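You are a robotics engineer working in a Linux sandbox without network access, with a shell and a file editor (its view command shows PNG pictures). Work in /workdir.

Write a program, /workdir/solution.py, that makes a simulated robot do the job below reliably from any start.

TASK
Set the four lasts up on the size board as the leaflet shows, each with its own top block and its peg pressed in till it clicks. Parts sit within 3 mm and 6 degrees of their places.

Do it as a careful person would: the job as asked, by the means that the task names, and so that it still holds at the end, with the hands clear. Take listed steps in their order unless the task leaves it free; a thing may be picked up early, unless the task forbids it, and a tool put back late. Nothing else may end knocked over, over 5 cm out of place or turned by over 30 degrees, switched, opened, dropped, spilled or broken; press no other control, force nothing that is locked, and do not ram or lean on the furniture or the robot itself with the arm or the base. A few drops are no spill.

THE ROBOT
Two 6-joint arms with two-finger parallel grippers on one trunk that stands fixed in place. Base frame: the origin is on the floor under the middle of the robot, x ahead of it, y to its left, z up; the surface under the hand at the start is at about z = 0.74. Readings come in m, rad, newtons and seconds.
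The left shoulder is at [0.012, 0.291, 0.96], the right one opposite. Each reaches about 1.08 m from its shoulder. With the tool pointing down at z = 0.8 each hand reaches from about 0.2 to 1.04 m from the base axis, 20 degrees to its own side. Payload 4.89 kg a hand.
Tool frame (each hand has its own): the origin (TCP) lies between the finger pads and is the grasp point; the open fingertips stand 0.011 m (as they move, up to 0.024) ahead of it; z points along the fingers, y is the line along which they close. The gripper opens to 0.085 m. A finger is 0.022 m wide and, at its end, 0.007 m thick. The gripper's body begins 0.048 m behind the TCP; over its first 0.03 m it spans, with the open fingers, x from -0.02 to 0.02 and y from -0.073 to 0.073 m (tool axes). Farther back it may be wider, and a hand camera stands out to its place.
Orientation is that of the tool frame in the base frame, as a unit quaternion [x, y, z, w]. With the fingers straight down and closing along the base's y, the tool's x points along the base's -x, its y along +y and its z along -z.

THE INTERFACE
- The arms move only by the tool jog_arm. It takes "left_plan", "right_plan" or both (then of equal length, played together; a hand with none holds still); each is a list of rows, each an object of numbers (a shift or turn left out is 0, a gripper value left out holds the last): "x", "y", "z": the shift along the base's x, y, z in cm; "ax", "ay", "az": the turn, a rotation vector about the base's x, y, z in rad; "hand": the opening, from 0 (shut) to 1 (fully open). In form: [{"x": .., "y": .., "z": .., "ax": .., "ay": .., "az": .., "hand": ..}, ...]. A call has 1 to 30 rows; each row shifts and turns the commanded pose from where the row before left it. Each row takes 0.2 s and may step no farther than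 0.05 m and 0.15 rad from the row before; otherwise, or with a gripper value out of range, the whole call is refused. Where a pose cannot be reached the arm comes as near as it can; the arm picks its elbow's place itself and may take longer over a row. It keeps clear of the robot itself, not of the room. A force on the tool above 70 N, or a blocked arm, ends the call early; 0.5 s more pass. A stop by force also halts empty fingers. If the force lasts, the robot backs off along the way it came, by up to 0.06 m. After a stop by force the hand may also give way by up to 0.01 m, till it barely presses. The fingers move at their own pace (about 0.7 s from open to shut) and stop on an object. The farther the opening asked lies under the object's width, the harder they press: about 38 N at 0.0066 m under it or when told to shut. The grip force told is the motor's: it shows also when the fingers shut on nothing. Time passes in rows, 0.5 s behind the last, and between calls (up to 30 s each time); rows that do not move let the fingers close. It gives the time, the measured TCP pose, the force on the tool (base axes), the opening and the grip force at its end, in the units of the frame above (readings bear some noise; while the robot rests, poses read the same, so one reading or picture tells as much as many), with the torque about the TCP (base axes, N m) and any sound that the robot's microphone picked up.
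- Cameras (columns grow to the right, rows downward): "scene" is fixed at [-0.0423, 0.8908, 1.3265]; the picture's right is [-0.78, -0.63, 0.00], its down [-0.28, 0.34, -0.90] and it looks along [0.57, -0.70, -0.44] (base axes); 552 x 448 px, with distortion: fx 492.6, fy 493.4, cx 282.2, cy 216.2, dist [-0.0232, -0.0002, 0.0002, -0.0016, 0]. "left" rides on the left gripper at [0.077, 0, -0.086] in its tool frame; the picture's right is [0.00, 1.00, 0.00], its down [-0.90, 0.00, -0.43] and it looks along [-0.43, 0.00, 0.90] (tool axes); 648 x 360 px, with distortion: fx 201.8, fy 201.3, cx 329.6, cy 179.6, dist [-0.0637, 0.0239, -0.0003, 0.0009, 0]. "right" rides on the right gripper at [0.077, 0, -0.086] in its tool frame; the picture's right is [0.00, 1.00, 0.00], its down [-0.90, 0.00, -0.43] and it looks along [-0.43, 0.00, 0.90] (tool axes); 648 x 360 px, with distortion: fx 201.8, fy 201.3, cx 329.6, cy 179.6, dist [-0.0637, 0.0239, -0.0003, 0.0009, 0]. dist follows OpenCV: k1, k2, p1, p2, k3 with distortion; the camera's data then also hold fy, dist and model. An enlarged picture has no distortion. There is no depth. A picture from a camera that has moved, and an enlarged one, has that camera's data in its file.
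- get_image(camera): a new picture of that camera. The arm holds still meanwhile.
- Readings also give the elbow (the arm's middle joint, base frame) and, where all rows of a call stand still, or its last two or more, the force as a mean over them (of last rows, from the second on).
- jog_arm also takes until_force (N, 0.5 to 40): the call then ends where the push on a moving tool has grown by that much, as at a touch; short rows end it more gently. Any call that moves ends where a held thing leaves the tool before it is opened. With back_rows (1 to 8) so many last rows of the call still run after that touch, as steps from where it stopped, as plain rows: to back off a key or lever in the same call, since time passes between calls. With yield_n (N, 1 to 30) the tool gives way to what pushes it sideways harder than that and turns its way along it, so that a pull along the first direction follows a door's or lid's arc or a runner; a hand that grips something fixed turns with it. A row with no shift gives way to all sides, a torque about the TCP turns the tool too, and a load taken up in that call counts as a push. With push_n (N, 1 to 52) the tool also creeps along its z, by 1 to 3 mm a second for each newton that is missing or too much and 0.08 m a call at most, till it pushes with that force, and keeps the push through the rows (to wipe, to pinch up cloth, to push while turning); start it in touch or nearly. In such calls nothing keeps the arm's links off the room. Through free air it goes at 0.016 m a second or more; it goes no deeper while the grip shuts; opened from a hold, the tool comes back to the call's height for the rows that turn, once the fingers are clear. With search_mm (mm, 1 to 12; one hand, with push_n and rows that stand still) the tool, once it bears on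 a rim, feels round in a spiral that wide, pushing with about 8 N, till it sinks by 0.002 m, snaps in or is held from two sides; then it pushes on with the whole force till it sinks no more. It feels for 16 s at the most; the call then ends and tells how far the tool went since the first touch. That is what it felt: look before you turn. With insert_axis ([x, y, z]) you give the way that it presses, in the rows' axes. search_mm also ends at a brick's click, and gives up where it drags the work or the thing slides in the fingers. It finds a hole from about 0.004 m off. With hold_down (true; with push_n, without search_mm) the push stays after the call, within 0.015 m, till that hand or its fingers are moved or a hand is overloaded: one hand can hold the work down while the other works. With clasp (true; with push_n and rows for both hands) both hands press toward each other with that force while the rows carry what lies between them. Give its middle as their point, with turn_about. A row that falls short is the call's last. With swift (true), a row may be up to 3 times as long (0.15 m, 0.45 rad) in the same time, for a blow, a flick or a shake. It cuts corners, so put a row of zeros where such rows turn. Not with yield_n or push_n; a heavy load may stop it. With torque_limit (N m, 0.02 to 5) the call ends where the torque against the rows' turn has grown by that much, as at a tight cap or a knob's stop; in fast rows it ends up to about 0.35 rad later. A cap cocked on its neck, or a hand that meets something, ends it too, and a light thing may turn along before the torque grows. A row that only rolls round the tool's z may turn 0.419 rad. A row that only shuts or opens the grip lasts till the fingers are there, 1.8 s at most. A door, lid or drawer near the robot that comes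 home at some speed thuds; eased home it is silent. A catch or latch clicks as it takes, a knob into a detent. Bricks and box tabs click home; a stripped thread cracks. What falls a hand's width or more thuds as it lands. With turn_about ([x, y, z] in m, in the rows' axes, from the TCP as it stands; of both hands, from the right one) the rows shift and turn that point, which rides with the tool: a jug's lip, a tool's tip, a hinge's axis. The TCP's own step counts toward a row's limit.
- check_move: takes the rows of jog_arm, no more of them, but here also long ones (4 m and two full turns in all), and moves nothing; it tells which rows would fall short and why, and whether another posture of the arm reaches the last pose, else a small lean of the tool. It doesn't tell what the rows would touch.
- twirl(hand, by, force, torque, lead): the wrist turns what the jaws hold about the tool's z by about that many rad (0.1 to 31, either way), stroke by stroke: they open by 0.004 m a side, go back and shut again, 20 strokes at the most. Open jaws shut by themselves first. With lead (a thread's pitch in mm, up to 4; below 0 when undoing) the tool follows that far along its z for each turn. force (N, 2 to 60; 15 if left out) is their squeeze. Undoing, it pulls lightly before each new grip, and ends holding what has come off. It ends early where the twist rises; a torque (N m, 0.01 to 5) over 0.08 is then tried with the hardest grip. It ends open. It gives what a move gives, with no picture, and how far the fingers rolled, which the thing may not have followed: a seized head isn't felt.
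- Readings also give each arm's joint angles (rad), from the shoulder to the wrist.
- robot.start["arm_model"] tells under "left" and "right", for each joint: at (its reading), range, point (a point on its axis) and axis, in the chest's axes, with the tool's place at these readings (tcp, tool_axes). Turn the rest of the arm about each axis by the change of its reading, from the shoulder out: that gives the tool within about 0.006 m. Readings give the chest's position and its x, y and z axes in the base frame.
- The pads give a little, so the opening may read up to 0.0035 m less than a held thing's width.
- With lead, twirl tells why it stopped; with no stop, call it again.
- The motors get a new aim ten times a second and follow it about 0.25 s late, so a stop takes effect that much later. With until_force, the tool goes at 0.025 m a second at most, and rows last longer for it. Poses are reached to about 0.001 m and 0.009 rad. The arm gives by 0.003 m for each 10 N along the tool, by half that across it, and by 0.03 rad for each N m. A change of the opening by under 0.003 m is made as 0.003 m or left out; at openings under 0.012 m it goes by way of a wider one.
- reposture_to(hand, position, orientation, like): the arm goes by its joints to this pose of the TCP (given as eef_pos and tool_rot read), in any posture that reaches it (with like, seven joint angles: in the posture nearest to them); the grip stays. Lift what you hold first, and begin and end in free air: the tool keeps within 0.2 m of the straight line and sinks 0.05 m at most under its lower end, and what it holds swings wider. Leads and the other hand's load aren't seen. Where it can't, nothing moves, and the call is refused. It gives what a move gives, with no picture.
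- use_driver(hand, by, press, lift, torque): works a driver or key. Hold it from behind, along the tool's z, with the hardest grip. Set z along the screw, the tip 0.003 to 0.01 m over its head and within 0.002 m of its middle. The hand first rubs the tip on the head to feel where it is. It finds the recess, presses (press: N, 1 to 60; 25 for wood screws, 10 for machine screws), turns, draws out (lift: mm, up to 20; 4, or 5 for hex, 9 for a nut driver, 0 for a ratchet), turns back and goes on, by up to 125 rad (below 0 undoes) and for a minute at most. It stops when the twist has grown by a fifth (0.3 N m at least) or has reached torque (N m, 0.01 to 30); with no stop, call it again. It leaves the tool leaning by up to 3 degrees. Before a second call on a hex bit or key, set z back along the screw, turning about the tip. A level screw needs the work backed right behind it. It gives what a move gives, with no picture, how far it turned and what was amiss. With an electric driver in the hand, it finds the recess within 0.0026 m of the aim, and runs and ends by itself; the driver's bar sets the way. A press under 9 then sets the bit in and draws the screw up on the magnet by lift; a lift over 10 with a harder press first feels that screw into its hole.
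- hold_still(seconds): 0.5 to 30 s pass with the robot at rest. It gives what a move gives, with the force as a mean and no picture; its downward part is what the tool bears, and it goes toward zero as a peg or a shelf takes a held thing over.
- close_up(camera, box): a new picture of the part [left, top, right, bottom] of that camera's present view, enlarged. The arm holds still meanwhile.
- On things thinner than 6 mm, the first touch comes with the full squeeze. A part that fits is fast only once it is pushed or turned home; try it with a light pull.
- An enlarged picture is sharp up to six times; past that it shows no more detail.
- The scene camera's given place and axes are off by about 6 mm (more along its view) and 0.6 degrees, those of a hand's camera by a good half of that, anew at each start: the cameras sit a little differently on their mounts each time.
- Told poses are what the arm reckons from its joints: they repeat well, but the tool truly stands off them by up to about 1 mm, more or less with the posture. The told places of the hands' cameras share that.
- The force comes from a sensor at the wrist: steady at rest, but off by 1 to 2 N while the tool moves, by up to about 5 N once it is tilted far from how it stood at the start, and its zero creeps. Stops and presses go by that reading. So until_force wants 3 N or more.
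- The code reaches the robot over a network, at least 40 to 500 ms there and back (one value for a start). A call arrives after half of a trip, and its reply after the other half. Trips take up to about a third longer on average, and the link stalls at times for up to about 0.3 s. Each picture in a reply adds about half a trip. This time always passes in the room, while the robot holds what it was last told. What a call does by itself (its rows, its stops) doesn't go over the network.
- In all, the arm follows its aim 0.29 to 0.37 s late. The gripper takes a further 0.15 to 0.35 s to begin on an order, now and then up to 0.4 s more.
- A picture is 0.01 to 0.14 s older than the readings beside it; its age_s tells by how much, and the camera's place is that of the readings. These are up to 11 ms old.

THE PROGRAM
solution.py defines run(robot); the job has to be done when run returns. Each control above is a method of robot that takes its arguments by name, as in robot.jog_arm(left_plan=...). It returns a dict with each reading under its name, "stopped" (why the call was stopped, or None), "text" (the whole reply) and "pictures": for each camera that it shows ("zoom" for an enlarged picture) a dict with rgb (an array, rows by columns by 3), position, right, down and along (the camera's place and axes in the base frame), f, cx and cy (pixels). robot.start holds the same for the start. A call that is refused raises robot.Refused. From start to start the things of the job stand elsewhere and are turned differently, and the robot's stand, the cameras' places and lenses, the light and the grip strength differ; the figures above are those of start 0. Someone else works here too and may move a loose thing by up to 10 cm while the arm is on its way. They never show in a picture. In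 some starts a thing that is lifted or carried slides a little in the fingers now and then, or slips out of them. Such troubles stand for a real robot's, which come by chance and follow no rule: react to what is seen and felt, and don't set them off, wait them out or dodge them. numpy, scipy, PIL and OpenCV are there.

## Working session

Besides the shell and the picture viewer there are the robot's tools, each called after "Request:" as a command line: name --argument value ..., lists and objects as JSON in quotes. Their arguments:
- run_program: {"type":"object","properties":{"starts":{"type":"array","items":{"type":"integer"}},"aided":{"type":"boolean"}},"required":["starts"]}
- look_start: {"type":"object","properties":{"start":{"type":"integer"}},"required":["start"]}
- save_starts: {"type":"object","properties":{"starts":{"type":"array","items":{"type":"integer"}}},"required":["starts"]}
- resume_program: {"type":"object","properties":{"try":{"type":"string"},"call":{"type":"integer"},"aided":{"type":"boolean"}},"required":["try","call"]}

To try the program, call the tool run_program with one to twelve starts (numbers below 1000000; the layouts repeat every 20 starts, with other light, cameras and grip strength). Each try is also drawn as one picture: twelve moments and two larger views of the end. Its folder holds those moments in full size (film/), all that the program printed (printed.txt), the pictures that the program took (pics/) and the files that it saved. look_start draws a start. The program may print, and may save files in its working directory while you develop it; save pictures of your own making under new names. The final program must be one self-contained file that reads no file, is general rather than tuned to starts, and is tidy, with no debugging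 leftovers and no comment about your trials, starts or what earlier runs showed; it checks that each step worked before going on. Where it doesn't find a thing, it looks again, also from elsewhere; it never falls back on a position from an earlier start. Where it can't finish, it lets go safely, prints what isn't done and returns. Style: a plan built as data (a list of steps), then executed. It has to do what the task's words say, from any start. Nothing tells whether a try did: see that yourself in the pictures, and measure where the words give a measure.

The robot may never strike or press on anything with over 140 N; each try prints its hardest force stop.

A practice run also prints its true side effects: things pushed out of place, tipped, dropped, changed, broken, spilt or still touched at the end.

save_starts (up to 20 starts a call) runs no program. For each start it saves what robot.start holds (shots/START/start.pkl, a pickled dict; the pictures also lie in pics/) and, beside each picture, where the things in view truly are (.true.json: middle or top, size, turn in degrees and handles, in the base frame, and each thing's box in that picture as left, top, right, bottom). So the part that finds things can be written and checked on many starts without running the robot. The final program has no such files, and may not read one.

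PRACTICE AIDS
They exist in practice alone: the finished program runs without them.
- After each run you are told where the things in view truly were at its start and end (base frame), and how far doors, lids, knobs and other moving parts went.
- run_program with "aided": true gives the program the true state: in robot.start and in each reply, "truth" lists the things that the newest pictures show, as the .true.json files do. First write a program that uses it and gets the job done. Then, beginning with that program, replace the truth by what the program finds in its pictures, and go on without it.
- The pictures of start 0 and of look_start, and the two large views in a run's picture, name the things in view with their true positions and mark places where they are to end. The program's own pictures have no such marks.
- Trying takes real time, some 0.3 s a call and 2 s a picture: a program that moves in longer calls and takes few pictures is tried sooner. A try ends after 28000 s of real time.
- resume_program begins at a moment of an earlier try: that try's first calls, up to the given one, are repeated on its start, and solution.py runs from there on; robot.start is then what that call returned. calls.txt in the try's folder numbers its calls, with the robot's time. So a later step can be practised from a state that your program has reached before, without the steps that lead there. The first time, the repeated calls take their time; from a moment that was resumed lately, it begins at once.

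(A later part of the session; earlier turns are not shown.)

```bash
cd /workdir && wc -l src/*.py && cat src/e_arm.py
```

```text
   82 src/a_head.py
  102 src/b1_shape.py
   27 src/b2_table.py
  121 src/b3_parts.py
   46 src/b4_hand.py
  155 src/c_view.py
  161 src/d_fit.py
  169 src/e_arm.py
   86 src/f_things.py
  229 src/g_parts.py
  159 src/h_plan.py
  213 src/i_scene.py
  269 src/j_job.py
 1819 total
# ---------------------------------------------------------------- one arm

class Setback(Exception):
    """Something did not go as planned; the step is to be looked at and tried again."""


ROLL_LIMIT, STRETCH_LIMIT, FLATTEST = 2.9, 0.985, -0.4
ROW_SHIFT, ROW_TURN, MOST_ROWS = 0.045, 0.14, 30
TOUCH, GIVE = 6, 0.3 * MM    # the force of a touch, and how far the arm gives for each newton


class Arm:
    """An arm with its hand and hand camera: where it is, what it can reach, and its plain moves."""

    def __init__(self, robot, side):
        self.robot, self.side, self.outward = robot, side, 1 if side == "left" else -1
        model = robot.start["arm_model"][side]
        joints, across = np.add(model["point"], robot.start["chest position"]), np.array(model["axis"][1])
        self.base, self.offset = joints[0], (joints[6] - joints[0]) @ across
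        self.span = np.linalg.norm(np.cross(np.diff(joints[[1, 3, 4]], axis=0), across), axis=1).sum()
        self.wrist_link = abs((joints[6] - joints[5]) @ model["axis"][5])
        self.tool_link = abs(np.subtract(model["tcp"], model["point"][5]) @ model["axis"][6])
        self.clicks = 0    # how many have been heard during its moves
        self.note(robot.start)
        self.wide = View(robot.start["pictures"][side])
        self.lens_readings = [inverse(self.pose) @ self.wide.told]
        self.mount, self.balance = np.eye(4), colour_balance(self.wide)
        self.load = self.grip = self.hold = None    # the part in the hand, how it was taken, its pose in the tool frame

    def note(self, reply):
        self.reply = reply
        self.pose = frame(reply[self.side + "_eef_pos"], Rotation.from_quat(reply[self.side + "_tool_rot"]).as_matrix())
        self.opening = max(reply[self.side + "_opening"], 0)
        self.force = np.array(reply.get(self.side + "_mean force", reply[self.side + "_contact_force"]))
        self.clicks += any(word in reply["text"].partition("heard:")[2] for word in ("snap", "click"))

    # reach

    def wrist(self, position, axis):
        """The wrist's centre, the direction of the link that leads to it, and the elbow's axis."""
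        centre = position - self.tool_link * axis
        x, y, _ = centre - self.base
        azimuth = math.atan2(y, x) - math.asin(self.offset / max(math.hypot(x, y), abs(self.offset)))
        cosine, sine = math.cos(azimuth), math.sin(azimuth)
        link = np.array([-axis[2] * cosine, -axis[2] * sine, axis[0] * cosine + axis[1] * sine])
        return centre, link / (math.hypot(*link) or 1), np.array([-sine, cosine, 0])

    def wrist_corners(self, pose):
        centre, ahead, across = self.wrist(pose[:3, 3], pose[:3, 2])
        return centre - self.wrist_link * ahead - self.offset * np.array([[0], [0.5], [1]]) * across

    def roll(self, pose):
        ahead = self.wrist(pose[:3, 3], pose[:3, 2])[1]
        return math.atan2(-ahead @ pose[:3, 1], -ahead @ pose[:3, 0])

    def rolled(self, position, axis, roll):
        ahead = self.wrist(position, axis)[1]
        x = -np.cos(roll) * ahead - np.sin(roll) * np.cross(ahead, axis)
        return frame(position, np.stack([x, np.cross(axis, x), axis], axis=1))

    def stretch(self, pose):
        return math.dist(self.wrist_corners(pose)[-1], self.base) / self.span

    def intrusion(self, pose):
        """How far the wrist or the hand lies in the space that the robot needs for its trunk and shoulders."""
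        hand, own, other = pose[:2, 3], self.base[:2], self.base[:2] * (1, -1)
        wrist = hand - self.tool_link * pose[:2, 2]
        return max(0, 0.17 - wrist[0], 0.29 - math.dist(wrist, own), 0.38 - math.dist(wrist, other),
                   0.22 - hand[0], 0.22 - math.dist(hand, own), 0.3 - math.dist(hand, other))

    def reaches(self, pose):
        return (pose[2, 2] < FLATTEST and not self.intrusion(pose)
                and self.stretch(pose) < STRETCH_LIMIT and abs(self.roll(pose)) < ROLL_LIMIT)

    def body(self, pose, opening):
        """Points on the hand and the wrist."""
        wrist = self.wrist_corners(pose)[:, None] + WRIST_BALL
        return np.vstack([place(pose, hand_points(round(opening, 3))), *wrist])

    def bulk(self, pose, opening):
        """Points on the hand, the wrist and what the hand holds."""
        body = self.body(pose, opening)
        return np.vstack([body, place(pose @ self.hold, self.load.shape.skin)]) if self.load else body

    def line(self, start, end, shift=ROW_SHIFT):
        """Poses from start (left out) to end, a row apart, with the wrist rolling within its range."""
        rolls, count = (self.roll(start), self.roll(end)), 0
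        while True:
            count += 1 + count // 6
            poses = [self.rolled(start[:3, 3] * (1 - part) + end[:3, 3] * part,
                                 unit(start[:3, 2] * (1 - part) + end[:3, 2] * part),
                                 rolls[0] * (1 - part) + rolls[1] * part) for part in np.linspace(0, 1, count + 1)]
            steps = np.array([difference(a, b) for a, b in zip(poses, poses[1:])])
            if np.all(np.linalg.norm(steps.reshape(-1, 2, 3), axis=2) <= (shift, ROW_TURN)):
                return poses[1:]

    # moves

    def jog(self, rows, **options):
        """Plays the rows; tells whether something stopped the hand."""
        for first in range(0, len(rows), MOST_ROWS):
            self.note(self.robot.jog_arm(**{self.side + "_plan": rows[first:first + MOST_ROWS]}, **options))
            if self.reply["stopped"]:
                return True
        return False

    def rows(self, poses):
        steps = [difference(a, b) * (100, 100, 100, 1, 1, 1) for a, b in zip([self.pose] + poses, poses)]
        return [dict(zip(("x", "y", "z", "ax", "ay", "az"), step.tolist())) for step in steps]

    def go(self, *waypoints, shift=ROW_SHIFT):
        """Through free air by way of the waypoints; it rests for a row at one that is named twice."""
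        poses = [pose for leg in zip((self.pose,) + waypoints, waypoints) for pose in self.line(*leg, shift)]
        for _ in range(2):
            if self.jog(self.rows(poses + poses[-1:])):
                break
            miss = difference(self.pose, waypoints[-1])
            if np.linalg.norm(miss[:3]) < 2.5 * MM and np.linalg.norm(miss[3:]) < 0.025:
                self.pose = waypoints[-1]    # a small step is made more exactly than it is read
                return
            if np.linalg.norm(miss[:3]) > 0.03:
                break
            poses = self.line(self.pose, waypoints[-1], shift)
        raise Setback(f"the {self.side} hand did not get where it was sent ({self.reply['stopped']})")

    def feel(self, offset, force=TOUCH, shift=5 * MM):
        """Slowly in a straight line; tells whether the hand touched something on the way."""
        count = math.ceil(np.linalg.norm(offset) / shift)
        return self.jog(count * [dict(zip("xyz", (100 * offset / count).tolist()))], until_force=force)

    def bear_down(self, force):
        """One step down, short enough not to press with more than that force."""
        self.jog(3 * [{"z": -100 * min((force - self.force[2]) * GIVE, 6 * MM) / 3}] + 2 * [{}])

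    def rise(self, height):
        self.go(shifted(self.pose, height * Z), shift=0.02)

    def open_to(self, opening):
        self.jog([{"hand": float(np.clip(opening / FULL_OPENING, 0, 1))}])

    # camera

    @property
    def lens(self):
        """The camera's told pose in the tool frame, as the mean of the readings."""
        readings = np.array(self.lens_readings)
        return frame(readings[:, :3, 3].mean(axis=0), Rotation.from_matrix(readings[:, :3, :3]).mean().as_matrix())

    def viewpoint(self, target, distance, bearing, lean=0.0):
        """The pose that shows the target clear of the fingers; the camera is on the side opposite to bearing."""
        tool = frame(rotation=turn(bearing * Z) @ turn(-lean * Y) @ DOWN)
        camera = tool @ self.lens
        return shifted(tool, target - camera[:3, 3] - distance * camera[:3, :3] @ unit(np.array([0, -0.3, 1])))

    def picture(self, points):
        """An enlarged picture of the part of the view that holds the points."""
        self.wide.pose = self.pose @ self.lens @ self.mount
        pixels = np.clip(self.wide.project(points), 0, self.wide.size)
        low, high = pixels.min(axis=0), pixels.max(axis=0)
        half = self.wide.size * np.clip(((high - low) / self.wide.size).max(), 1 / 6, 1) / 2
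        middle = np.clip((low + high) / 2, half, self.wide.size - half)
        reply = self.robot.close_up(camera=self.side, box=np.r_[middle - half, middle + half].round(1).tolist())
        view = View(reply["pictures"]["zoom"], self.mount, self.balance)
        self.lens_readings.append(inverse(self.pose) @ view.told)
        self.pose = view.tool = view.told @ inverse(self.lens)
        view.fingers = finger_boxes(self.opening)
        return view
```

```bash
cd /workdir && cat src/j_job.py
```

```text
# ---------------------------------------------------------------- the work

FIRM, HARDEST = 28, 54    # newtons


class Job(Workplace):
    """What the hands do. Each method checks its own result and raises Setback where it is amiss."""

    inspected = False

    def pick_up(self, part, pick):
        arm, grip = pick.arm, pick.grip
        self.travel(arm, shifted(part.pose @ grip.onto, HOVER * Z), pick.opening)
        self.confirm(part, arm)
        grasp = part.pose @ grip.onto
        if strain(arm, grasp) + crowding(arm, grasp, pick.opening, self.relief(part)) == np.inf:
            raise Setback(f"the {part.name} has to be taken another way")
        arm.go(shifted(grasp, HOVER * Z))
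        if arm.feel(-HOVER * Z):
            if arm.pose[2, 3] > grasp[2, 3] + 3 * MM:
                part.lose(part.centre)
                raise Setback(f"the fingers met something above the {part.name}")
            arm.rise(1.2 * MM)
            grasp[2, 3] = arm.pose[2, 3]
        arm.load, arm.grip, arm.hold = part, grip, inverse(grasp) @ part.pose @ grip.onto @ inverse(grip.held)
        arm.open_to(0)
        if arm.opening < EMPTY or abs(arm.opening - grip.width) > 8 * MM:
            arm.open_to(pick.opening)
            arm.load = None
            part.lose(part.centre)
            raise Setback(f"the fingers missed the {part.name}")
        arm.rise(CARRY)
        self.measure_hold(arm)

    def confirm(self, part, arm):
        """A close look at a part that is about to be touched."""
        view = arm.picture(part.surroundings(0.02))
        found = part.refit(part.pose, [view], self.known(part))
        if found.score < FAIR:
            part.lose(part.centre)
            raise Setback(f"the {part.name} is not where it was")
        part.pose = found.pose

    def measure_hold(self, arm, target=np.zeros((0, 3))):
        """Measures how the part sits in the fingers; where it fits poorly, it may have swung or slid.
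        Gives the view, which also takes in the target's points, and whether it showed the part."""
        part = arm.load
        part.pose = arm.pose @ arm.hold
        view = arm.picture(np.vstack([part.surroundings(0.015), target]))
        axes, expected, others = arm.pose[:3, :3], arm.pose @ arm.hold, self.known(part)
        pads = place(arm.pose, (fingertip(arm.opening) - 7 * MM) * Z)

        def refit(pose, slide, sway, play, reach):
            lever = place(pose, part.shape.centre) - pads
            twists = freedom((slide, play * MM, slide), (0.02 * play, sway, 0.04 * play), axes, lever)
            return part.refit(pose, [view], others, twists, reach)

        def merit(found):
            return found.score - 0.25 * part.gap(found.pose, expected) / part.shape.radius

        found = refit(expected, 0.7 * MM, 0.015, arm.grip.play, 2.2 * MM)
        if found.score < 0.8:
            seeds = [shifted(turned(expected, angle * axes[:, 1], pads), axes @ (x, 0, z))
                     for x, z, angle in itertools.product((0, -7 * MM, 7 * MM), (0, 8 * MM), (0, -0.2, 0.2))]
            slid = max((refit(seed, 4 * MM, 0.15, 1, 6 * MM) for seed in seeds), key=merit)
            if merit(slid) > merit(found) + 0.14:
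                found = slid
        if found.score > FAIR:
            part.pose, arm.hold = found.pose, inverse(arm.pose) @ found.pose
        return view, found.score > FAIR

    def take_aim(self, arm, believed):
        """Measures, in one picture, the part in the hand and the thing it goes into. Gives that one's pose,
        or the believed one where it is hidden. The more the hand leans, the less sure is its height."""
        part, base = arm.load, arm.load.base
        view, shown = self.measure_hold(arm, place(base.pose @ part.seat, circle(0 * Z, 0.025)))
        if not shown:
            raise Setback(f"the {part.name} is not to be seen in the fingers")
        twists = freedom(1.3 * MM * np.array([1, 1, np.linalg.norm(arm.pose[:2, 2])]), (0, 0, 0.01))
        found = base.refit(base.pose, [view], self.known(base), twists, 4 * MM, part.target)
        if found.score < 0.4 and found.expected > 16:
            raise Setback(f"the {base.name} is not to be seen in its place")
        return believed if found.score < 0.4 else found.pose

    def put_in(self, arm, release):
        """Lowers the part in the hand into its place by sight, lets go of it and looks whether it sits."""
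        part, base = arm.load, arm.load.base.pose
        release, relief = part.seat @ inverse(part.home) @ release, self.relief(part)

        def station(offset):
            return base @ frame(offset) @ release @ inverse(arm.hold)

        self.travel(arm, station(part.STATIONS[0]))
        for aim in part.AIMS:
            for offset in part.STATIONS[1:]:
                base = self.take_aim(arm, base)
                if not arm.reaches(station(offset)) or relief.room(arm.body(station(2 * MM * Z), arm.opening)) == 0:
                    raise Setback(f"the {part.name} has shifted too far in the fingers")
                arm.go(station(offset + aim), shift=0.015)
            bottom = arm.pose[2, 3] - part.STATIONS[-1][2]
            arm.feel(-(part.STATIONS[-1][2] + part.OVERRUN) * Z, shift=3 * MM)
            if arm.pose[2, 3] < bottom + part.SHORT:
                part.settle(arm)
                self.let_go(arm)
                if self.seated(part, [arm.picture(part.surroundings(0.03))]):
                    return
                return part.lose(part.centre)
            arm.rise(bottom + part.STATIONS[0][2] - arm.pose[2, 3])
        raise Setback(f"the {part.name} does not go in")

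    def put_down(self, arm, release):
        """Sets the part in the hand on the table; where it settles has to be seen."""
        part = arm.load
        self.travel(arm, shifted(release @ inverse(arm.hold), 0.04 * Z))
        self.lower_and_let_go(arm)
        part.times_set_down += 1
        part.lose(part.centre)

    def let_go(self, arm):
        arm.load.pose = arm.pose @ arm.hold
        arm.open_to(arm.opening + RELEASE_GAP)
        arm.load = None
        arm.rise(0.06)

    def lower_and_let_go(self, arm):
        """Lowers the load till it rests. A touch well above the table may be a mere jolt, and is tried again."""
        for _ in range(3):
            if (height := place(arm.pose @ arm.hold, arm.load.shape.points)[:, 2].min() - TABLE) > 6 * MM:
                arm.feel(-(height + 0.015) * Z)
        self.let_go(arm)

    def bring(self, part):
        """Carries a part to its place, or to the table where it has to be gripped anew."""
        if part.pose is None:
            self.locate(part)
        if part.fitted or not part.base.fitted:
            return
        relief = self.relief(part)
        choices = picks(self.arms, part, part.pose, relief)
        move = direct = best_move(choices, part.goals(), relief)
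        if direct.cost > 3.5 + (bother := 1.5 * (1 + part.times_set_down)):
            stopover = stopover_move(self.arms, choices, part, part.centre, self.board, relief)
            move = stopover if stopover.cost + bother < direct.cost else direct
        if not move.pick:
            part.lose(part.centre)
            raise Setback(f"there is no way to take the {part.name}")
        self.inspected = False
        try:
            self.pick_up(part, move.pick)
            (self.put_in if move is direct else self.put_down)(move.pick.arm, move.release)
        except Setback:
            part.failures.append(move.pick)
            raise

    def press(self, peg):
        """Presses on a peg's head with the shut fingertips, harder and harder till it clicks."""
        head = place(peg.base.pose @ peg.seat, HEAD_LENGTH * Z)
        arm = min(self.arms, key=lambda arm: np.linalg.norm(arm.pose[:3, 3] - head))
        relief, standing = self.relief(peg), peg.length - peg.ENTRY + peg.SHORT
        home = min((arm.rolled(head + fingertip(0) * Z, -Z, roll) for roll in np.arange(-2.5, 2.6, 0.5)),
                   key=lambda pose: strain(arm, pose) + crowding(arm, pose, 0, relief)
                   + 0.1 * abs(arm.roll(pose) - arm.roll(arm.pose)))
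        self.travel(arm, shifted(home, (standing + 0.01) * Z), 0)
        clicks = arm.clicks
        if not arm.feel(-(standing + 0.015) * Z, 4):
            peg.lose(head)
            raise Setback(f"the {peg.name} is not in its hole")
        for _ in range(20):
            force = FIRM if arm.clicks > clicks else HARDEST
            if arm.force[2] > force - 4 or arm.pose[2, 3] < home[2, 3] - 5 * MM:
                break
            arm.bear_down(force)
        peg.clicked = arm.pose[2, 3] < home[2, 3] + (4 if arm.clicks > clicks else 1.5) * MM
        arm.rise(0.06)
        if not peg.clicked:
            raise Setback(f"the {peg.name} does not click")
        peg.pose = peg.base.pose @ peg.seat

    def look_over(self, last):
        """Looks whether a last and what is on it still sit in their places, and from other sides where in doubt."""
        stack = [part for part in self.parts if part.colour == last.colour and part.fitted]
        views = self.look_round(last.centre, 0.25, (0,))
        for level, part in enumerate(stack):
            if not self.seated(part, views) and not self.seated(part, self.look_round(part.centre, 0.25, (-2, 2))):
                print(f"The {part.name} is out of its place.")
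                for upper in stack[level:]:
                    upper.lose(upper.centre)
                break

    def inspect(self):
        for last in self.lasts:
            self.look_over(last)
        self.inspected = True

    def recover(self, part, where):
        """Finds a part that has slipped out of the fingers, and looks over what it may have hit."""
        part.lose(where)
        self.locate(part)
        spots = (where[:2], part.centre[:2])
        for last in self.lasts:
            if last.fitted and min(math.dist(last.centre[:2], spot) for spot in spots) < 0.15:
                self.look_over(last)

    def free_hands(self):
        """After a setback: notes what has left the fingers; sets down what is still in them, and looks at
        what that was to go into."""
        for arm in self.arms:
            if not (part := arm.load):
                continue
            slipped = "left the tool" in (arm.reply["stopped"] or "")
            arm.open_to(0)
            if slipped and arm.opening > EMPTY:
                self.lower_and_let_go(arm)
            if slipped or arm.opening < EMPTY:
                arm.load = None
                self.recover(part, arm.pose[:3, 3])
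                continue
            pick = Pick(0, arm, Grip(inverse(arm.hold), None, arm.opening, 0), 0)
            move = stopover_move(self.arms, [pick], part, arm.pose[:3, 3], self.board, self.relief(part))
            if not move.pick:
                raise Setback(f"there is no room to set the {part.name} down")
            self.put_down(arm, move.release)
            if (last := self.lasts[COLOURS.index(part.colour)]).fitted:
                self.look_over(last)

    def withdraw(self):
        """Lowers whatever the hands still hold till it rests, lets go, and takes them out of the way."""
        for arm in self.arms:
            try:
                if arm.load:
                    self.lower_and_let_go(arm)
                self.park(arm)
            except (Setback, arm.robot.Refused) as setback:
                print("Setback:", setback)


# ---------------------------------------------------------------- the plan

Step = namedtuple("Step", "title act done")
TRIES = 10    # for each step


def plan(job):
    def fitting(part):
        return Step(f"set the {part.name} in its place", lambda: job.bring(part), lambda: part.fitted)

    def pressing(peg):
        return Step(f"press the {peg.name} in till it clicks", lambda: job.press(peg), lambda: peg.clicked)

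    return [Step("find the board and the parts", job.take_stock, lambda: job.stock_taken),
            *(fitting(part) for part in job.lasts + job.blocks),
            *(step for peg in job.pegs for step in (fitting(peg), pressing(peg))),
            Step("look the board over", job.inspect, lambda: job.inspected)]


def run(robot):
    job = Job(robot)
    steps, tries = plan(job), Counter()
    while (step := next((step for step in steps if not step.done()), None)) and tries[step.title] < TRIES:
        tries[step.title] += 1
        try:
            job.free_hands()
            step.act()
        except Exception as setback:    # a refused call or a failed reckoning is met like any other setback
            print("Setback:", setback)
    job.withdraw()
    for step in steps:
        if not step.done():
            print("Not done:", step.title)
```

```bash
cd /workdir && ls runs | tail -12; ls runs/028_start105; cat dev/dbg.py; cat dev/trail.py; tail -40 runs/028_start105/calls.txt | cut -c1-220
```

```text
027_start95
027_start99
028_start100
028_start101
028_start102
028_start103
028_start104
028_start105
028_start106
028_start107
028_start108
028_start109
calls.txt
dbg.txt
film
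film.png
log.pkl
pics
printed.txt
solution.py
import pickle,time,sys
np.set_printoptions(suppress=True,precision=2,linewidth=200)
REC=[]; QUIET=[0]; LOG=open('dbg.txt','w'); _print=print; LAST={}
def print(*a):
    _print(*a,file=LOG)
    if a[0]=='Setback:' and not isinstance(a[1],Setback):
        import traceback; traceback.print_exc(file=LOG); _print('BUG',repr(a[1])[:200])
    LOG.flush()
    if str(a[0]).startswith('Not done'): _print(*a)
class Proxy:
    def __init__(s,r): s._r=r
    def __getattr__(s,k):
        v=getattr(s._r,k)
        if k in('close_up','jog_arm','hold_still'):
            def f(*a,**kw):
                r=v(*a,**kw); LAST['n']=LAST.get('n',0)+1; LAST['t']=r.get('t',LAST.get('t'))
                if k=='close_up': LAST['truth']=r.get('truth')
                if 'push_n' in kw: print('  push',kw['push_n'],[round(r[h+'_eef_pos'][2]*1000,1) for h in HANDS if h+'_plan' in kw])
                return r
            return f
        return v
def d6(a,b):
    d=difference(a,b); return np.r_[d[:3]*1000,np.degrees(d[3:])].round(1)
def s6(a,b): return ' '.join('%g'%(x+0) for x in d6(a,b))
_pic=Arm.picture
_vi=View.__init__
def vi(self,picture,*a): _vi(self,picture,*a); self.raw=picture['rgb']; self.n=None
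View.__init__=vi
def picture(self,points):
    before=self.pose
    v=_pic(self,points); v.n=len(REC); REC.append(dict(side=self.side,pic=dict(rgb=cv2.imencode('.png',np.uint8(v.raw))[1],position=v.told[:3,3],right=v.told[:3,0],down=v.told[:3,1],along=v.told[:3,2],f=v.f,cx=v.middle[0],cy=v.middle[1]),tool=v.tool,opening=self.opening,mount=self.mount,balance=self.balance,hold=self.hold,load=self.load and self.load.name,poses=[t.pose for t in [JOB.board,JOB.leaflet]+JOB.loose],fitted=[t.fitted for t in [JOB.board,JOB.leaflet]+JOB.loose],truth=LAST.get('truth'),fits=[],track=d6(before,self.pose),call=LAST['n'])); return v
Arm.picture=picture
_re=Thing.refit
def refit(self,pose,views,others,twists=ON_TABLE,reach=None,shape=None):
    f=_re(self,pose,views,others,twists,reach,shape); who=sys._getframe(1).f_code.co_name
    if who in('confirm','take_aim'):
        REC[views[0].n]['fits'].append((who,self.name,pose,f.pose)); print('  #%d %s %s %.2f %.2f'%(views[0].n,who,self.name.split()[-1],f.score,f.seen),s6(pose,f.pose))
    if who in('refit','seated','<genexpr>'): QUIET.append((f,pose,self))
    return f
Thing.refit=refit
_mh=Job.measure_hold
def mh(self,arm,*a):
    h=arm.hold; del QUIET[:]
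    view,shown=_mh(self,arm,*a)
    c=frame(place(inverse(h),(0,0,0.013))); REC[view.n]['fits'].append(('hold',arm.load.name,arm.pose@h,arm.pose@arm.hold))
    print('  #%d hold %.2f/%.2f'%(view.n,QUIET[0][0].score,max(q[0].score for q in QUIET)),s6(h@c,arm.hold@c),'open %.1f'%(arm.opening*1000),'' if shown else 'UNSEEN')
    return view,shown
Job.measure_hold=mh
_se=Workplace.seated
def se(self,part,views):
    del QUIET[:]; r=_se(self,part,views)
    own=[q for q in QUIET if q[2] is part]
    if own:
        f,seat,_=max(own,key=lambda q:q[0].score); c=frame(part.shape.centre)
        if f.seen>0:
            print('  #%d seated %s %s base %.2f own %.2f'%(views[0].n,part.name,r or 'NO',QUIET[0][0].score,f.score),s6(seat@c,f.pose@c))
            for v in views: REC[v.n]['fits'].append(('seated',part.name,seat,f.pose))
    return r
Workplace.seated=se
_feel=Arm.feel
def feel(self,off,*a,**k):
    p=self.pose; t=_feel(self,off,*a,**k); who=sys._getframe(1).f_code.co_name if off[2]<-0.002 else 'back'
    if who!='pick_up' or t: print('  feel',who,t,'left %.1f'%((off-self.pose[:3,3]+p[:3,3])@unit(off)*1000-2*(who=='put_in')),self.force)
    return t
Arm.feel=feel
_bd=Arm.bear_down
def bd(self,f):
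    _bd(self,f); print('  push %.1f %.0f'%(self.pose[2,3]*1000,self.force[2]))
Arm.bear_down=bd
_note=Arm.note
def note(self,reply):
    _note(self,reply)
    for line in reply['text'].splitlines():
        if 'heard' in line: print('  SOUND',line[:100],repr(reply.get('heard')))
    if reply['stopped'] and 'as much as was asked' not in reply['stopped']: print('  STOP',reply['stopped'][:90],self.pose[:3,3],'t',reply['t'])
Arm.note=note
_pu=Job.pick_up
def pu(self,part,pick):
    g=pick.grip; print('==',part.name,pick.arm.side,'cost %.1f tilt %d cam %s w %.0f'%(pick.cost,np.degrees(angle_between((part.pose@g.onto)[:3,2],-Z)),'t' if g.held[0,0]>0 else 'h',g.width*1000),part.centre.round(3),'t',LAST['t'],'call',LAST['n'])
    return _pu(self,part,pick)
Job.pick_up=pu
_find=Workplace.find
def find(self,thing,views,fallen=False,decoys=()):
    r=_find(self,thing,views,fallen,decoys)
    if fallen or not r or sys._getframe(1).f_code.co_name=='review':
        print('  find',thing.name,r,[v.n for v in views],(thing.centre.round(3).tolist(),'up',thing.pose[2,:3]) if r else '')
        if r:
            for v in views: REC[v.n]['fits'].append(('find',thing.name,thing.pose,thing.pose))
    return r
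Workplace.find=find
_wi=Workplace.__init__
def wi(self,robot):
    global JOB; JOB=self; _wi(self,robot)
Workplace.__init__=wi
_run=run
def run(robot):
    try: _run(Proxy(robot))
    finally: pickle.dump(REC,open('log.pkl','wb'))
import sys
sys.path.insert(0,'/workdir/dev')
from show import *
L=load(sys.argv[1]); c=sys.argv[2]; prev=None
for k,r in enumerate(L):
    for t in r['truth'] or []:
        if t['name'].startswith(c+'-toed') and r['fitted'][2+COLOURS.index(c)] and (t['centre'],t['tilt'],t['yaw'])!=prev:
            prev=(t['centre'],t['tilt'],t['yaw']); print(k,*prev,r['load'],[x[:2] for x in r['fits']][:1],'believed',r['poses'][2+COLOURS.index(c)][:2,3].round(4))
331 656.5 s jog_arm
332 658.0 s jog_arm
333 658.1 s close_up
334 664.8 s jog_arm
335 664.9 s close_up
336 666.2 s jog_arm
337 666.3 s close_up
338 667.5 s jog_arm
339 669.7 s jog_arm
340 671.2 s jog_arm
341 673.0 s jog_arm
342 673.1 s close_up
343 674.6 s jog_arm
344 675.9 s jog_arm
345 678.8 s jog_arm
346 680.7 s jog_arm
347 682.4 s jog_arm
348 684.1 s jog_arm
349 685.9 s jog_arm
350 687.6 s jog_arm
351 689.3 s jog_arm
352 691.0 s jog_arm
353 692.8 s jog_arm
354 694.5 s jog_arm
355 695.7 s jog_arm
356 701.1 s jog_arm
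357 702.4 s jog_arm
358 704.3 s jog_arm
359 709.7 s jog_arm
360 709.8 s close_up
361 712.6 s jog_arm
362 712.7 s close_up
363 719.4 s jog_arm
364 720.6 s jog_arm
365 722.5 s jog_arm
366 727.9 s jog_arm
367 728.0 s close_up
368 730.8 s jog_arm
369 730.9 s close_up
370 736.7 s jog_arm
```

```bash
cd /workdir && cat src/a_head.py src/g_parts.py
```

```text
"""Sets four shoe lasts up on the size board: lasts into their pockets, top blocks onto
the lasts, pegs through the blocks till they click.

Things are found by fitting their shapes to the edges in the hand cameras' pictures.
Lengths are in metres unless a name or comment says mm; a pose is a 4 x 4 matrix.
"""
import functools
import itertools
import math
import operator
from collections import Counter, namedtuple

import cv2
import numpy as np
from scipy.ndimage import maximum_filter1d
from scipy.spatial import ConvexHull
from scipy.spatial.transform import Rotation

MM = 0.001
TABLE = 0.74
COLOURS = ("white", "blue", "yellow", "red")
HANDS = ("left", "right")
X, Y, Z = np.eye(3)


# ---------------------------------------------------------------- poses

def turn(vector):
    return Rotation.from_rotvec(vector).as_matrix()


def rotvec(matrix):
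    return Rotation.from_matrix(matrix[:3, :3]).as_rotvec()


def frame(position=(0, 0, 0), rotation=np.eye(3)):
    pose = np.eye(4)
    pose[:3, :3], pose[:3, 3] = rotation, position
    return pose


def inverse(pose):
    return frame(-pose[:3, :3].T @ pose[:3, 3], pose[:3, :3].T)


def place(pose, points):
    return np.asarray(points) @ pose[:3, :3].T + pose[:3, 3]


def shifted(pose, offset):
    return frame(offset) @ pose


def turned(pose, vector, about):
    return frame(about, turn(vector)) @ frame(-np.asarray(about)) @ pose


def difference(start, end):
    """The shift and the turn from one pose to another, in the base frame."""
    return np.r_[end[:3, 3] - start[:3, 3], rotvec(end[:3, :3] @ start[:3, :3].T)]


def unit(vector):
    return vector / np.maximum(np.linalg.norm(vector, axis=-1, keepdims=True), 1e-12)


def angle_between(a, b):
    return float(np.arccos(np.clip(unit(a) @ unit(b), -1, 1)))


def swing(a, b):
    """The shortest turn that takes direction a to direction b."""
    axis = np.cross(a, b)
    if np.linalg.norm(axis) < 1e-9:
        axis = np.cross(a, X if abs(a[0]) < 0.9 else Y)
    return turn(unit(axis) * angle_between(a, b))


def heading(vector):
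    return float(np.arctan2(vector[1], vector[0]))


# ---------------------------------------------------------------- the parts, and how each kind is handled

# held: the tool's pose in the part's frame once the fingers are shut; onto: the same as they come down;
# play: how far the part may then lie off to the side or askew, as a share of what is usual
Grip = namedtuple("Grip", "held onto width cost play", defaults=[1])
LEANS = np.radians([0, 15, -15, 30, -30, 45, -45, 58, -58])


def pinches(spot, across, down, bite, width, lean):
    """The two tool poses that pinch a spot. The fingers close along across, lean from down about that
    line, and reach down by bite past the spot."""
    along = turn(lean * across) @ down
    sine, cosine = abs(np.sin(lean)), np.cos(lean)
    chord = min(bite / max(sine, 1e-6), 2 * PAD_HALF_WIDTH) / cosine
    ahead = np.sign(lean) * np.cross(across, down)
    tip = (spot + (bite - PAD_HALF_WIDTH * sine) * down
           + (bite * sine / cosine - chord / 2 + PAD_HALF_WIDTH * cosine) * ahead)
    return [frame(tip - fingertip(width) * along, np.stack([np.cross(y, along), y, along], axis=1))
            for y in (across, -across)]


def on_table(shape, rotation):
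    """The pose in which the shape, so turned, touches z = 0 and has its centre over the origin."""
    return frame(-np.r_[rotation[:2] @ shape.centre, (shape.points @ rotation[2]).min()], rotation)


class Part(Thing):
    """A thing to be fitted to another (base); seat is its place in that one's frame, and target holds
    the lines on that one by which it is aimed.

    STATIONS: where it pauses on its way in, from the place of release. AIMS: the offsets of one try after
    another. SHORT, OVERRUN: how far above and below the place of release it may come to a stop.
    PLAY: the twists by which it may lie off its seat, LEEWAY the shift and the tilt up to which it then
    counts as seated, and LIKENESS the least score for that.
    HOLDS: spots between opposite faces (mm, on the largest size), each with the axis across them.
    """
    OVERRUN, LIKENESS = 5 * MM, 0.58

    def __init__(self, name, colour, shape, base, seat, *postures):
        super().__init__(name, shape, colour, *postures)
        self.colour, self.scale, self.base, self.seat, self.target = colour, SCALE[colour], base, seat, base.shape
        self.failures = []    # the picks that went wrong
        self.times_set_down = 0

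    @property
    def home(self):
        """Its place, by that of the board."""
        return (self.base.home if isinstance(self.base, Part) else self.base.pose) @ self.seat

    def misgivings(self, arm, grip):
        """What it costs that this arm, grips of this width, and those from this direction have failed before."""
        as_wide = [pick.grip for pick in self.failures if abs(pick.grip.width - grip.width) < 3 * MM]
        alike = sum(other.held[:3, 2] @ grip.held[:3, 2] > 0.98 for other in as_wide)
        return 0.4 * sum(pick.arm is arm for pick in self.failures) + 0.25 * (len(as_wide) ** 2 + alike ** 3)

    def settle(self, arm):
        """What the hand does between putting it in and letting go."""

    def goals(self):
        """Its poses of release with their costs, as the planning takes them."""
        return [(self.home @ inverse(self.seat) @ pose, 0) for pose in self.releases()]

    def releases(self):
        """The poses at which the hand may let go of it, in the base's frame."""
        return [self.seat]

    def places(self):
        """The poses at which it may then come to rest."""
        return [self.seat]

    def mishaps(self):
        """Cocked, just above its seat."""
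        if not self.base.fitted:
            return []
        seat = shifted(self.base.pose @ self.seat, 7 * MM * Z)
        return [turned(seat, seat[:3, :3] @ (roll, pitch, 0), place(seat, self.shape.centre))
                for roll, pitch in itertools.product((0, -0.3, 0.3), repeat=2)]

    def stopovers(self):
        """For each way it can rest, upright first: that pose on z = 0 and those from which it settles
        into it, with their costs."""
        def ways(rest, angles):
            tilts = [0 * X] + [angle * axis for angle in angles for axis in (X, -X, Y, -Y)]
            return [(on_table(self.shape, turn(tilt) @ rest[:3, :3]), 9 * np.linalg.norm(tilt)) for tilt in tilts]

        return [ways(self.rests[0], (0.3, 0.6))] + [ways(rest, (0.45, 0.9)) for rest in self.falls]

    def grips(self, pose):
        """The ways in which it can be held, as it lies at a pose."""
        return self.upright_grips() + (self.rescues(tuple(pose[2, :3].round(4))) if pose[2, 2] < 0.95 else [])

    @functools.cache
    def rescues(self, up):
        """Grips on a part that has fallen over: at one of its HOLDS, or else just across its middle."""
        grips, up, skin = [], unit(np.array(up)), np.vstack([self.shape.skin, self.shape.points])
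        ways = [(self.scale * MM * np.array(spot), across, lean, 3)
                for spot, across in self.HOLDS if abs(across @ up) < 0.5 for lean in LEANS]
        ways += [(self.shape.centre + lift * up, swing(Z, up) @ turn(yaw * Z) @ X, 0, 15)
                 for yaw in np.radians(range(0, 180, 15)) for lift in (0, 10 * MM)]
        for (spot, across, lean, cost), bite in itertools.product(ways, (10 * MM, 5 * MM)):
            along = turn(lean * across) @ unit(np.cross(across, np.cross(across, up)))
            axes = np.stack([np.cross(across, along), across, along], axis=1)
            x, y, z = ((skin - spot) @ axes).T
            y = y[(np.abs(x) < PAD_HALF_WIDTH) & (np.abs(y) < FULL_OPENING / 2) & (bite - 0.04 < z) & (z < bite)]
            if len(y) < 10 or (width := np.ptp(y)) > FULL_OPENING - 18 * MM:
                continue
            tool = frame(spot + (y.min() + width / 2) * across + (bite - fingertip(width)) * along, axes)
            shut, ajar = (place(tool, finger_points(round(width + spare, 3))) for spare in (0, 10 * MM))
            if (shut @ up).min() > (skin @ up).min() + 2 * MM and not self.shape.hides(10 * up, ajar, 0).any():
                grips += [Grip(way, way, width, cost + 100 * width - 300 * bite)
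                          for way in (tool, tool @ frame(rotation=turn(np.pi * Z)))]
        return grips


class Last(Part):
    """It is aimed a little ahead: its toe is rounded below, but its heel would catch on the pocket's rim."""
    STATIONS = MM * np.array([(0, 0, 25), (0, 0, 12), (0, 0, 10)])
    AIMS = MM * np.array([(1.8, 0, 0), (3, 0, 0), (2.3, 1, 0), (2.3, -1, 0)])
    SHORT, PLAY, LEEWAY = 2.2 * MM, freedom((0.01, 0.01, MM), (0.02, 0.02, 0.2)), (2.3 * MM, 0.02)
    HOLDS = (((-65, 1, 50), X), ((-65, 1, 58), X), ((-12, 12, 16), Z), ((-12, -8, 16), Z), ((-12, 2, 14), Y))

    def __init__(self, colour, board):
        shape = last_shape(colour)
        super().__init__(f"{colour} last", colour, shape, board, pocket_pose(colour), [frame()],
                         [lying(shape, down) for down in (Y, -Y, 0.4 * X + Z)])

    def settle(self, arm):
        """Draws it back to the pocket's wall, then leaves it a little room to give way to its block."""
        ahead = self.base.pose[:3, 0]
        arm.rise(0.8 * MM)
        arm.feel(-9 * MM * ahead, shift=0.8 * MM)
        arm.feel(1.5 * MM * ahead)

    @functools.cache
    def upright_grips(self):
        """Best by the waist, where it balances; else by the neck above the heel, across or lengthwise."""
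        scale, wall = self.scale, self.scale * LAST_SECTIONS[NOTCH_BACK, 0]
        waist, neck = (wall + 24 * MM, scale * 2.7 * MM, 15 * MM), (wall - 12 * MM, scale * MM, scale * 60 * MM)
        ways = [(waist, Y, 6 * MM, scale * 58 * MM, LEANS[LEANS >= 0], 0, 0.1),
                (neck, Y, scale * 13 * MM, scale * 28 * MM, LEANS, 1.5 + 4 * scale ** 8, 1),
                (scale * MM * np.array([-65, 1, 58]), X, scale * 13 * MM, scale * 55 * MM, LEANS, 7, 1)]
        return [Grip(tool, tool, width, extra + 6 * lean ** 2 + 0.7 * (tool[0, 0] < -0.1), play)
                for spot, across, bite, width, leans, extra, play in ways for lean in leans
                for tool in pinches(np.array(spot), across, -Z, bite, width, lean)]


class Block(Part):
    """It is brought back against the last's neck, which gives way and guides it down."""
    STATIONS = MM * np.array([(3, 0, 52), (4, 0, 21), (0, 0, 20)])
    AIMS = MM * np.array([(-1.4, 0, 0), (-0.6, 0, 0), (-2.4, 0, 0), (-1.2, 1, 0), (-1.2, -1, 0)])
    SHORT, PLAY, LEEWAY = 3 * MM, freedom((3 * MM, 3 * MM, 0), (0, 0, 0.02)), (2.8 * MM, 0.02)
    HOLDS = (((-7, 2, 40), X), ((-7, 13, 40), X), ((-7, -9, 40), X), ((-20, 2, 38), Y), ((-5, 2, 48), Y))

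    def __init__(self, colour, last):
        shape, top, self.hole = block_shapes(colour)
        super().__init__(f"{colour} top block", colour, shape, last, frame(), [lying(shape, -Z)],
                         [lying(shape, down) for down in (Y, -Y, -X, X + Z)])
        self.seated_shape = top

    @functools.cache
    def upright_grips(self):
        """Across the ridge, ahead of the back face, if need be with the hand askew; or by the end faces."""
        scale, (back, _, foot), (front, *_) = self.scale, self.shape.points.min(axis=0), self.shape.points.max(axis=0)
        grips, width = [], scale * 38 * MM
        for lean, ahead in itertools.product(LEANS, MM * np.array([0, 3, 6])):
            spot = np.array([ahead - 16.5 * MM, scale * 2.6 * MM, scale * 52 * MM])
            for tool, skew in itertools.product(pinches(spot, Y, -Z, scale * 8 * MM, width, lean), (0, 0.17, -0.17)):
                grips.append(Grip(tool, turned(tool, skew * X, spot), width,
                                  10 * lean ** 2 + 200 * ahead + 15 * abs(skew) + 0.5 * (tool[0, 0] < 0)))
        spot = np.array([(back + front) / 2, scale * 1.6 * MM, foot + 9 * MM])
        return grips + [Grip(tool, tool, front - back, 2 + 3 * lean ** 2) for lean in LEANS[:5]
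                        for tool in pinches(spot, X, -Z, 6.5 * MM, front - back, lean)]


class Peg(Part):
    """The hand lets go of it before it binds in the hole: from there on it would lever the last about."""
    OVERRUN, LIKENESS = 0, FAIR
    ENTRY = 15 * MM    # how deep the hand puts it in
    STATIONS = np.outer(ENTRY + MM * np.array([18, 7, 5]), Z)
    AIMS = MM * np.array([(-0.3, 0, 0), (0, 0, 0), (-2, 0, 0), (0, 2, 0), (0, -2, 0), (2, 0, 0)])
    SHORT, PLAY, LEEWAY = 7 * MM, freedom((MM, MM, 4 * MM), (0.02, 0.02, 0)), (7 * MM, 0.12)

    def __init__(self, colour, block):
        shape, self.length = peg_shape(colour), shaft_length(colour)
        super().__init__(f"{colour} peg", colour, shape, block, frame(SCALE[colour] * (PEG_HOLE + LAST_TOP * Z)),
                         [lying(shape, X), frame((HOLDER_FLOOR + self.length) * Z)],
                         [on_table(shape, turn(np.pi * Y))], [on_table(shape, turn(tilt * Y)) for tilt in (0.9, 2)])
        self.target, self.clicked = block.hole, False

    def lose(self, where):
        super().lose(where)
        self.clicked = False

    def gap(self, pose, other):
        axis = np.outer([HEAD_LENGTH, -self.length], Z)
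        return np.linalg.norm(place(pose, axis) - place(other, axis), axis=1).max()

    def releases(self):
        return [self.seat @ frame((self.length - self.ENTRY) * Z, turn(spin * Z))
                for spin in np.radians(range(0, 360, 20))]

    def places(self):
        return [shifted(self.seat, height * Z) for height in np.arange(0, self.length - 0.01, 7 * MM)]

    def stopovers(self):
        tilts = ((self.rests[0][:3, :3], 0), (turn(1.1 * Y), 3), (turn(2.1 * Y), 3), (turn(0.6 * Y), 6))
        return [[(on_table(self.shape, tilt @ turn(spin * Z)), cost)
                 for tilt, cost in tilts for spin in np.radians(range(0, 360, 30))]]

    def grips(self, pose):
        """By the head, so that the camera sees the shaft; a lying peg with a lean, to stand it up.
        Where there is no room for that, by the shaft or by the head's two faces."""
        head, width, down = HEAD_LENGTH / 2 * Z, 2 * HEAD_RADIUS, -pose[2, :3]
        sides = [turn(spin * Z) @ Y for spin in np.radians(range(0, 180, 30))]
        if down[2] < -0.7:
            ways = [(head, across, -Z, 6.3 * MM, width, lean, 2 * lean ** 2) for across in sides for lean in LEANS[:5]]
        elif down[2] > 0.7:
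            ways = [(-24 * MM * Z, across, Z, 8 * MM, 2 * SHAFT_RADIUS, lean, 0) for across in sides for lean in LEANS]
        else:
            across = unit(np.cross(down, Z))
            ways = [(head, across, down, 6.3 * MM, width, lean, 0)
                    for lean in np.radians([0, 20, 30, 40, 50, -20, -30, -40, -50])]
            ways += [(-14 * MM * Z, across, down, 3.5 * MM, 2 * SHAFT_RADIUS, lean, 8) for lean in LEANS[:5]]
            for lean, offset in itertools.product(LEANS[:5], MM * np.array([0, 5, -5])):
                slant = turn(lean * Z) @ np.cross(Z, across)
                spot = head - 6 * MM * slant + offset * np.cross(slant, Z)
                ways.append((spot, Z, slant, 2.3 * MM, HEAD_LENGTH, 0, 8 + 100 * abs(offset)))
        return [Grip(tool, tool, width, cost + 15 * max(0.4 - angle_between(head - place(tool, CAMERA_PLACE), -Z), 0))
                for *way, width, lean, cost in ways for tool in pinches(*way, width, lean)]
```

```bash
cd /workdir && for s in 105 107; do tail -42 runs/028_start$s/dbg.txt | cut -c1-130; python3 dev/trail.py 028_start$s red | cut -c1-150; done 2>&1 | tail -120
```

```text
  #76 take_aim block 0.92 1.00 -0.6 -0.6 -1 0 0 0
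  feel put_in False left -1.9 [0.  0.2 0.2]
  #77 seated yellow peg True base 0.91 own 0.91 -1.4 0.6 2.5 -0.1 -1.8 0
  feel press True left 33.2 [0.3 0.1 0.2]
  push 881.5 8
  push 876.1 9
  push 874.4 18
  push 867.5 18
  push 861.3 18
  push 855.1 19
  SOUND heard: snap 'snap'
  push 853.5 25
== red peg left cost 0.7 tilt 39 cam h w 16 [0.65 0.33 0.75] t 633.7 call 322
  #78 confirm peg 0.97 1.00 1.8 0.8 0 0 0 0.2
  #79 hold 0.94/0.94 0.1 0.2 0 -0.2 0.5 0.6 open 15.6 
  #80 hold 0.96/0.96 0 -0.4 0 -0.1 0.5 0.5 open 15.6 
  #80 take_aim block 0.92 1.00 0.8 0.2 0.3 0 0 0
  #81 hold 0.96/0.96 -0.1 0 0 0 0.4 0 open 15.6 
  #81 take_aim block 0.92 1.00 0.9 0.2 0.5 0 0 0
  feel put_in False left -2.8 [-0.8  1.5  2. ]
  #82 seated red peg True base 0.00 own 0.87 1.2 -0.9 2.8 0.9 0.4 0
  feel press True left 32.7 [ 0.1  0.1 -0.5]
  push 873.5 5
  push 870.4 10
  push 865.6 17
  push 860.2 18
  push 856.5 21
  push 856.3 35
  SOUND heard: snap 'snap'
  push 849.3 33
  #83 seated white last True base 0.97 own 0.83 0.7 -0.5 -0.1 -0.8 0.1 0.2
  #83 seated white top block True base 0.82 own 0.86 -0.5 0.4 0 0 0 -0.5
  #83 seated white peg True base 0.84 own 0.80 0.9 0.1 -10 -0.2 0 0
  #84 seated blue last True base 0.95 own 0.80 0.5 0.5 -0.8 0.7 0 -0.1
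  #84 seated blue top block True base 0.73 own 0.78 -0.4 0 0 0 0 -0.8
  #84 seated blue peg True base 0.81 own 0.77 0.6 0.4 -8.8 -0.1 0.1 0
  #85 seated yellow last True base 0.94 own 0.83 -0.2 -0.2 -0.1 0.1 0.3 -0.6
  #85 seated yellow top block True base 0.83 own 0.88 0.1 -0.3 0 0 0 0.4
  #85 seated yellow peg True base 0.82 own 0.62 1 0.7 -1.4 -0.6 0.5 0
  #86 seated red last True base 0.97 own 0.82 1.7 -0.7 0.2 0.2 0.3 -0.3
  #86 seated red top block True base 0.80 own 0.68 0.8 0.1 0 0 0 0.8
  #86 seated red peg True base 0.84 own 0.74 -0.1 0.3 -10.3 -0.3 0.1 0
37 [0.575, 0.172, 0.78] 0 0.0 None [('confirm', 'white top block')] believed [0.5768 0.1703]
83 [0.577, 0.171, 0.78] 0 0.0 None [('seated', 'white last')] believed [0.5768 0.1703]
  #80 take_aim block 0.92 1.00 0.4 0 -0.2 0 0 0
  feel put_in False left -3.3 [1.7 0.  1.2]
  #81 seated yellow peg True base 0.91 own 0.95 -0.1 1 3.5 -0.2 -0.5 0
  feel press True left 34.2 [1.2 1.4 0.2]
  push 880.2 5
  push 876.9 10
  push 874.6 19
  push 866.4 16
  push 862.1 17
  push 861.5 28
  SOUND heard: snap 'snap'
  push 854.6 27
== red peg left cost 1.3 tilt 29 cam t w 16 [0.79 0.28 0.75] t 759.1 call 332
  #82 confirm peg 0.97 1.00 1.1 -0.3 0 0 0 0.1
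  #83 hold 0.83/0.83 -0.8 -0.2 -0.1 0 1 -0.1 open 15.6 
  #84 hold 0.80/0.80 0 -0.1 0.2 0 0 -0.2 open 15.6 
  #84 take_aim block 0.90 0.78 -0.8 0 -0.2 0 0 0
  #85 hold 0.83/0.83 -0.1 0.1 0.1 0.1 -0.1 0.2 open 15.6 
  #85 take_aim block 0.89 0.69 -0.7 0 0 0 0 0
  feel put_in False left -2.8 [-0.3 -1.5 -2. ]
  #86 seated red peg True base 0.88 own 0.94 1.9 2.4 -6.6 -1.3 1.2 0
  feel press True left 32.2 [-0.3  0.6 -0.8]
  push 875.4 8
  push 870.1 11
  push 867.7 20
  push 859.7 18
  push 854.1 18
  SOUND heard: snap 'snap'
  push 849.5 21
  push 849.4 26
  #87 seated white last True base 0.95 own 0.84 0.1 0.9 -0.5 -0.2 0.1 0.3
  #87 seated white top block True base 0.83 own 0.93 -0.6 0 0 0 0 -0.1
  #87 seated white peg True base 0.88 own 0.90 1.2 0.4 -3.3 -0.2 0.2 0
  #88 seated blue last True base 0.96 own 0.85 0 -0.5 -0.2 0.8 0.1 -0.2
  #88 seated blue top block True base 0.83 own 0.85 -0.5 -0.4 0 0 0 -0.5
  #88 seated blue peg True base 0.83 own 0.75 0.3 0.5 -8.6 -0.7 -0.3 0
  #89 seated yellow last True base 0.89 own 0.88 0.3 0.3 -0.5 -0.3 0.1 -0.1
  #89 seated yellow top block True base 0.84 own 0.74 0.5 0 0 0 0 0.8
  #89 seated yellow peg True base 0.83 own 0.74 1.2 0.5 -1.2 -0.3 0.1 0
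  #90 seated red last True base 0.96 own 0.88 1.4 0.2 -0.2 -0.4 0.2 -0.6
  #90 seated red top block True base 0.86 own 0.81 0.9 -0.1 0 0 0 0.9
  #90 seated red peg True base 0.81 own 0.71 0 0.8 -9.5 -0.2 0.1 0
41 [0.576, 0.122, 0.78] 0 0.0 None [('confirm', 'white top block')] believed [0.575  0.1222]
60 [0.575, 0.122, 0.78] 0 0.0 None [('seated', 'red top block')] believed [0.575  0.1222]
87 [0.577, 0.122, 0.78] 0 -1.0 None [('seated', 'white last')] believed [0.575  0.1222]
```

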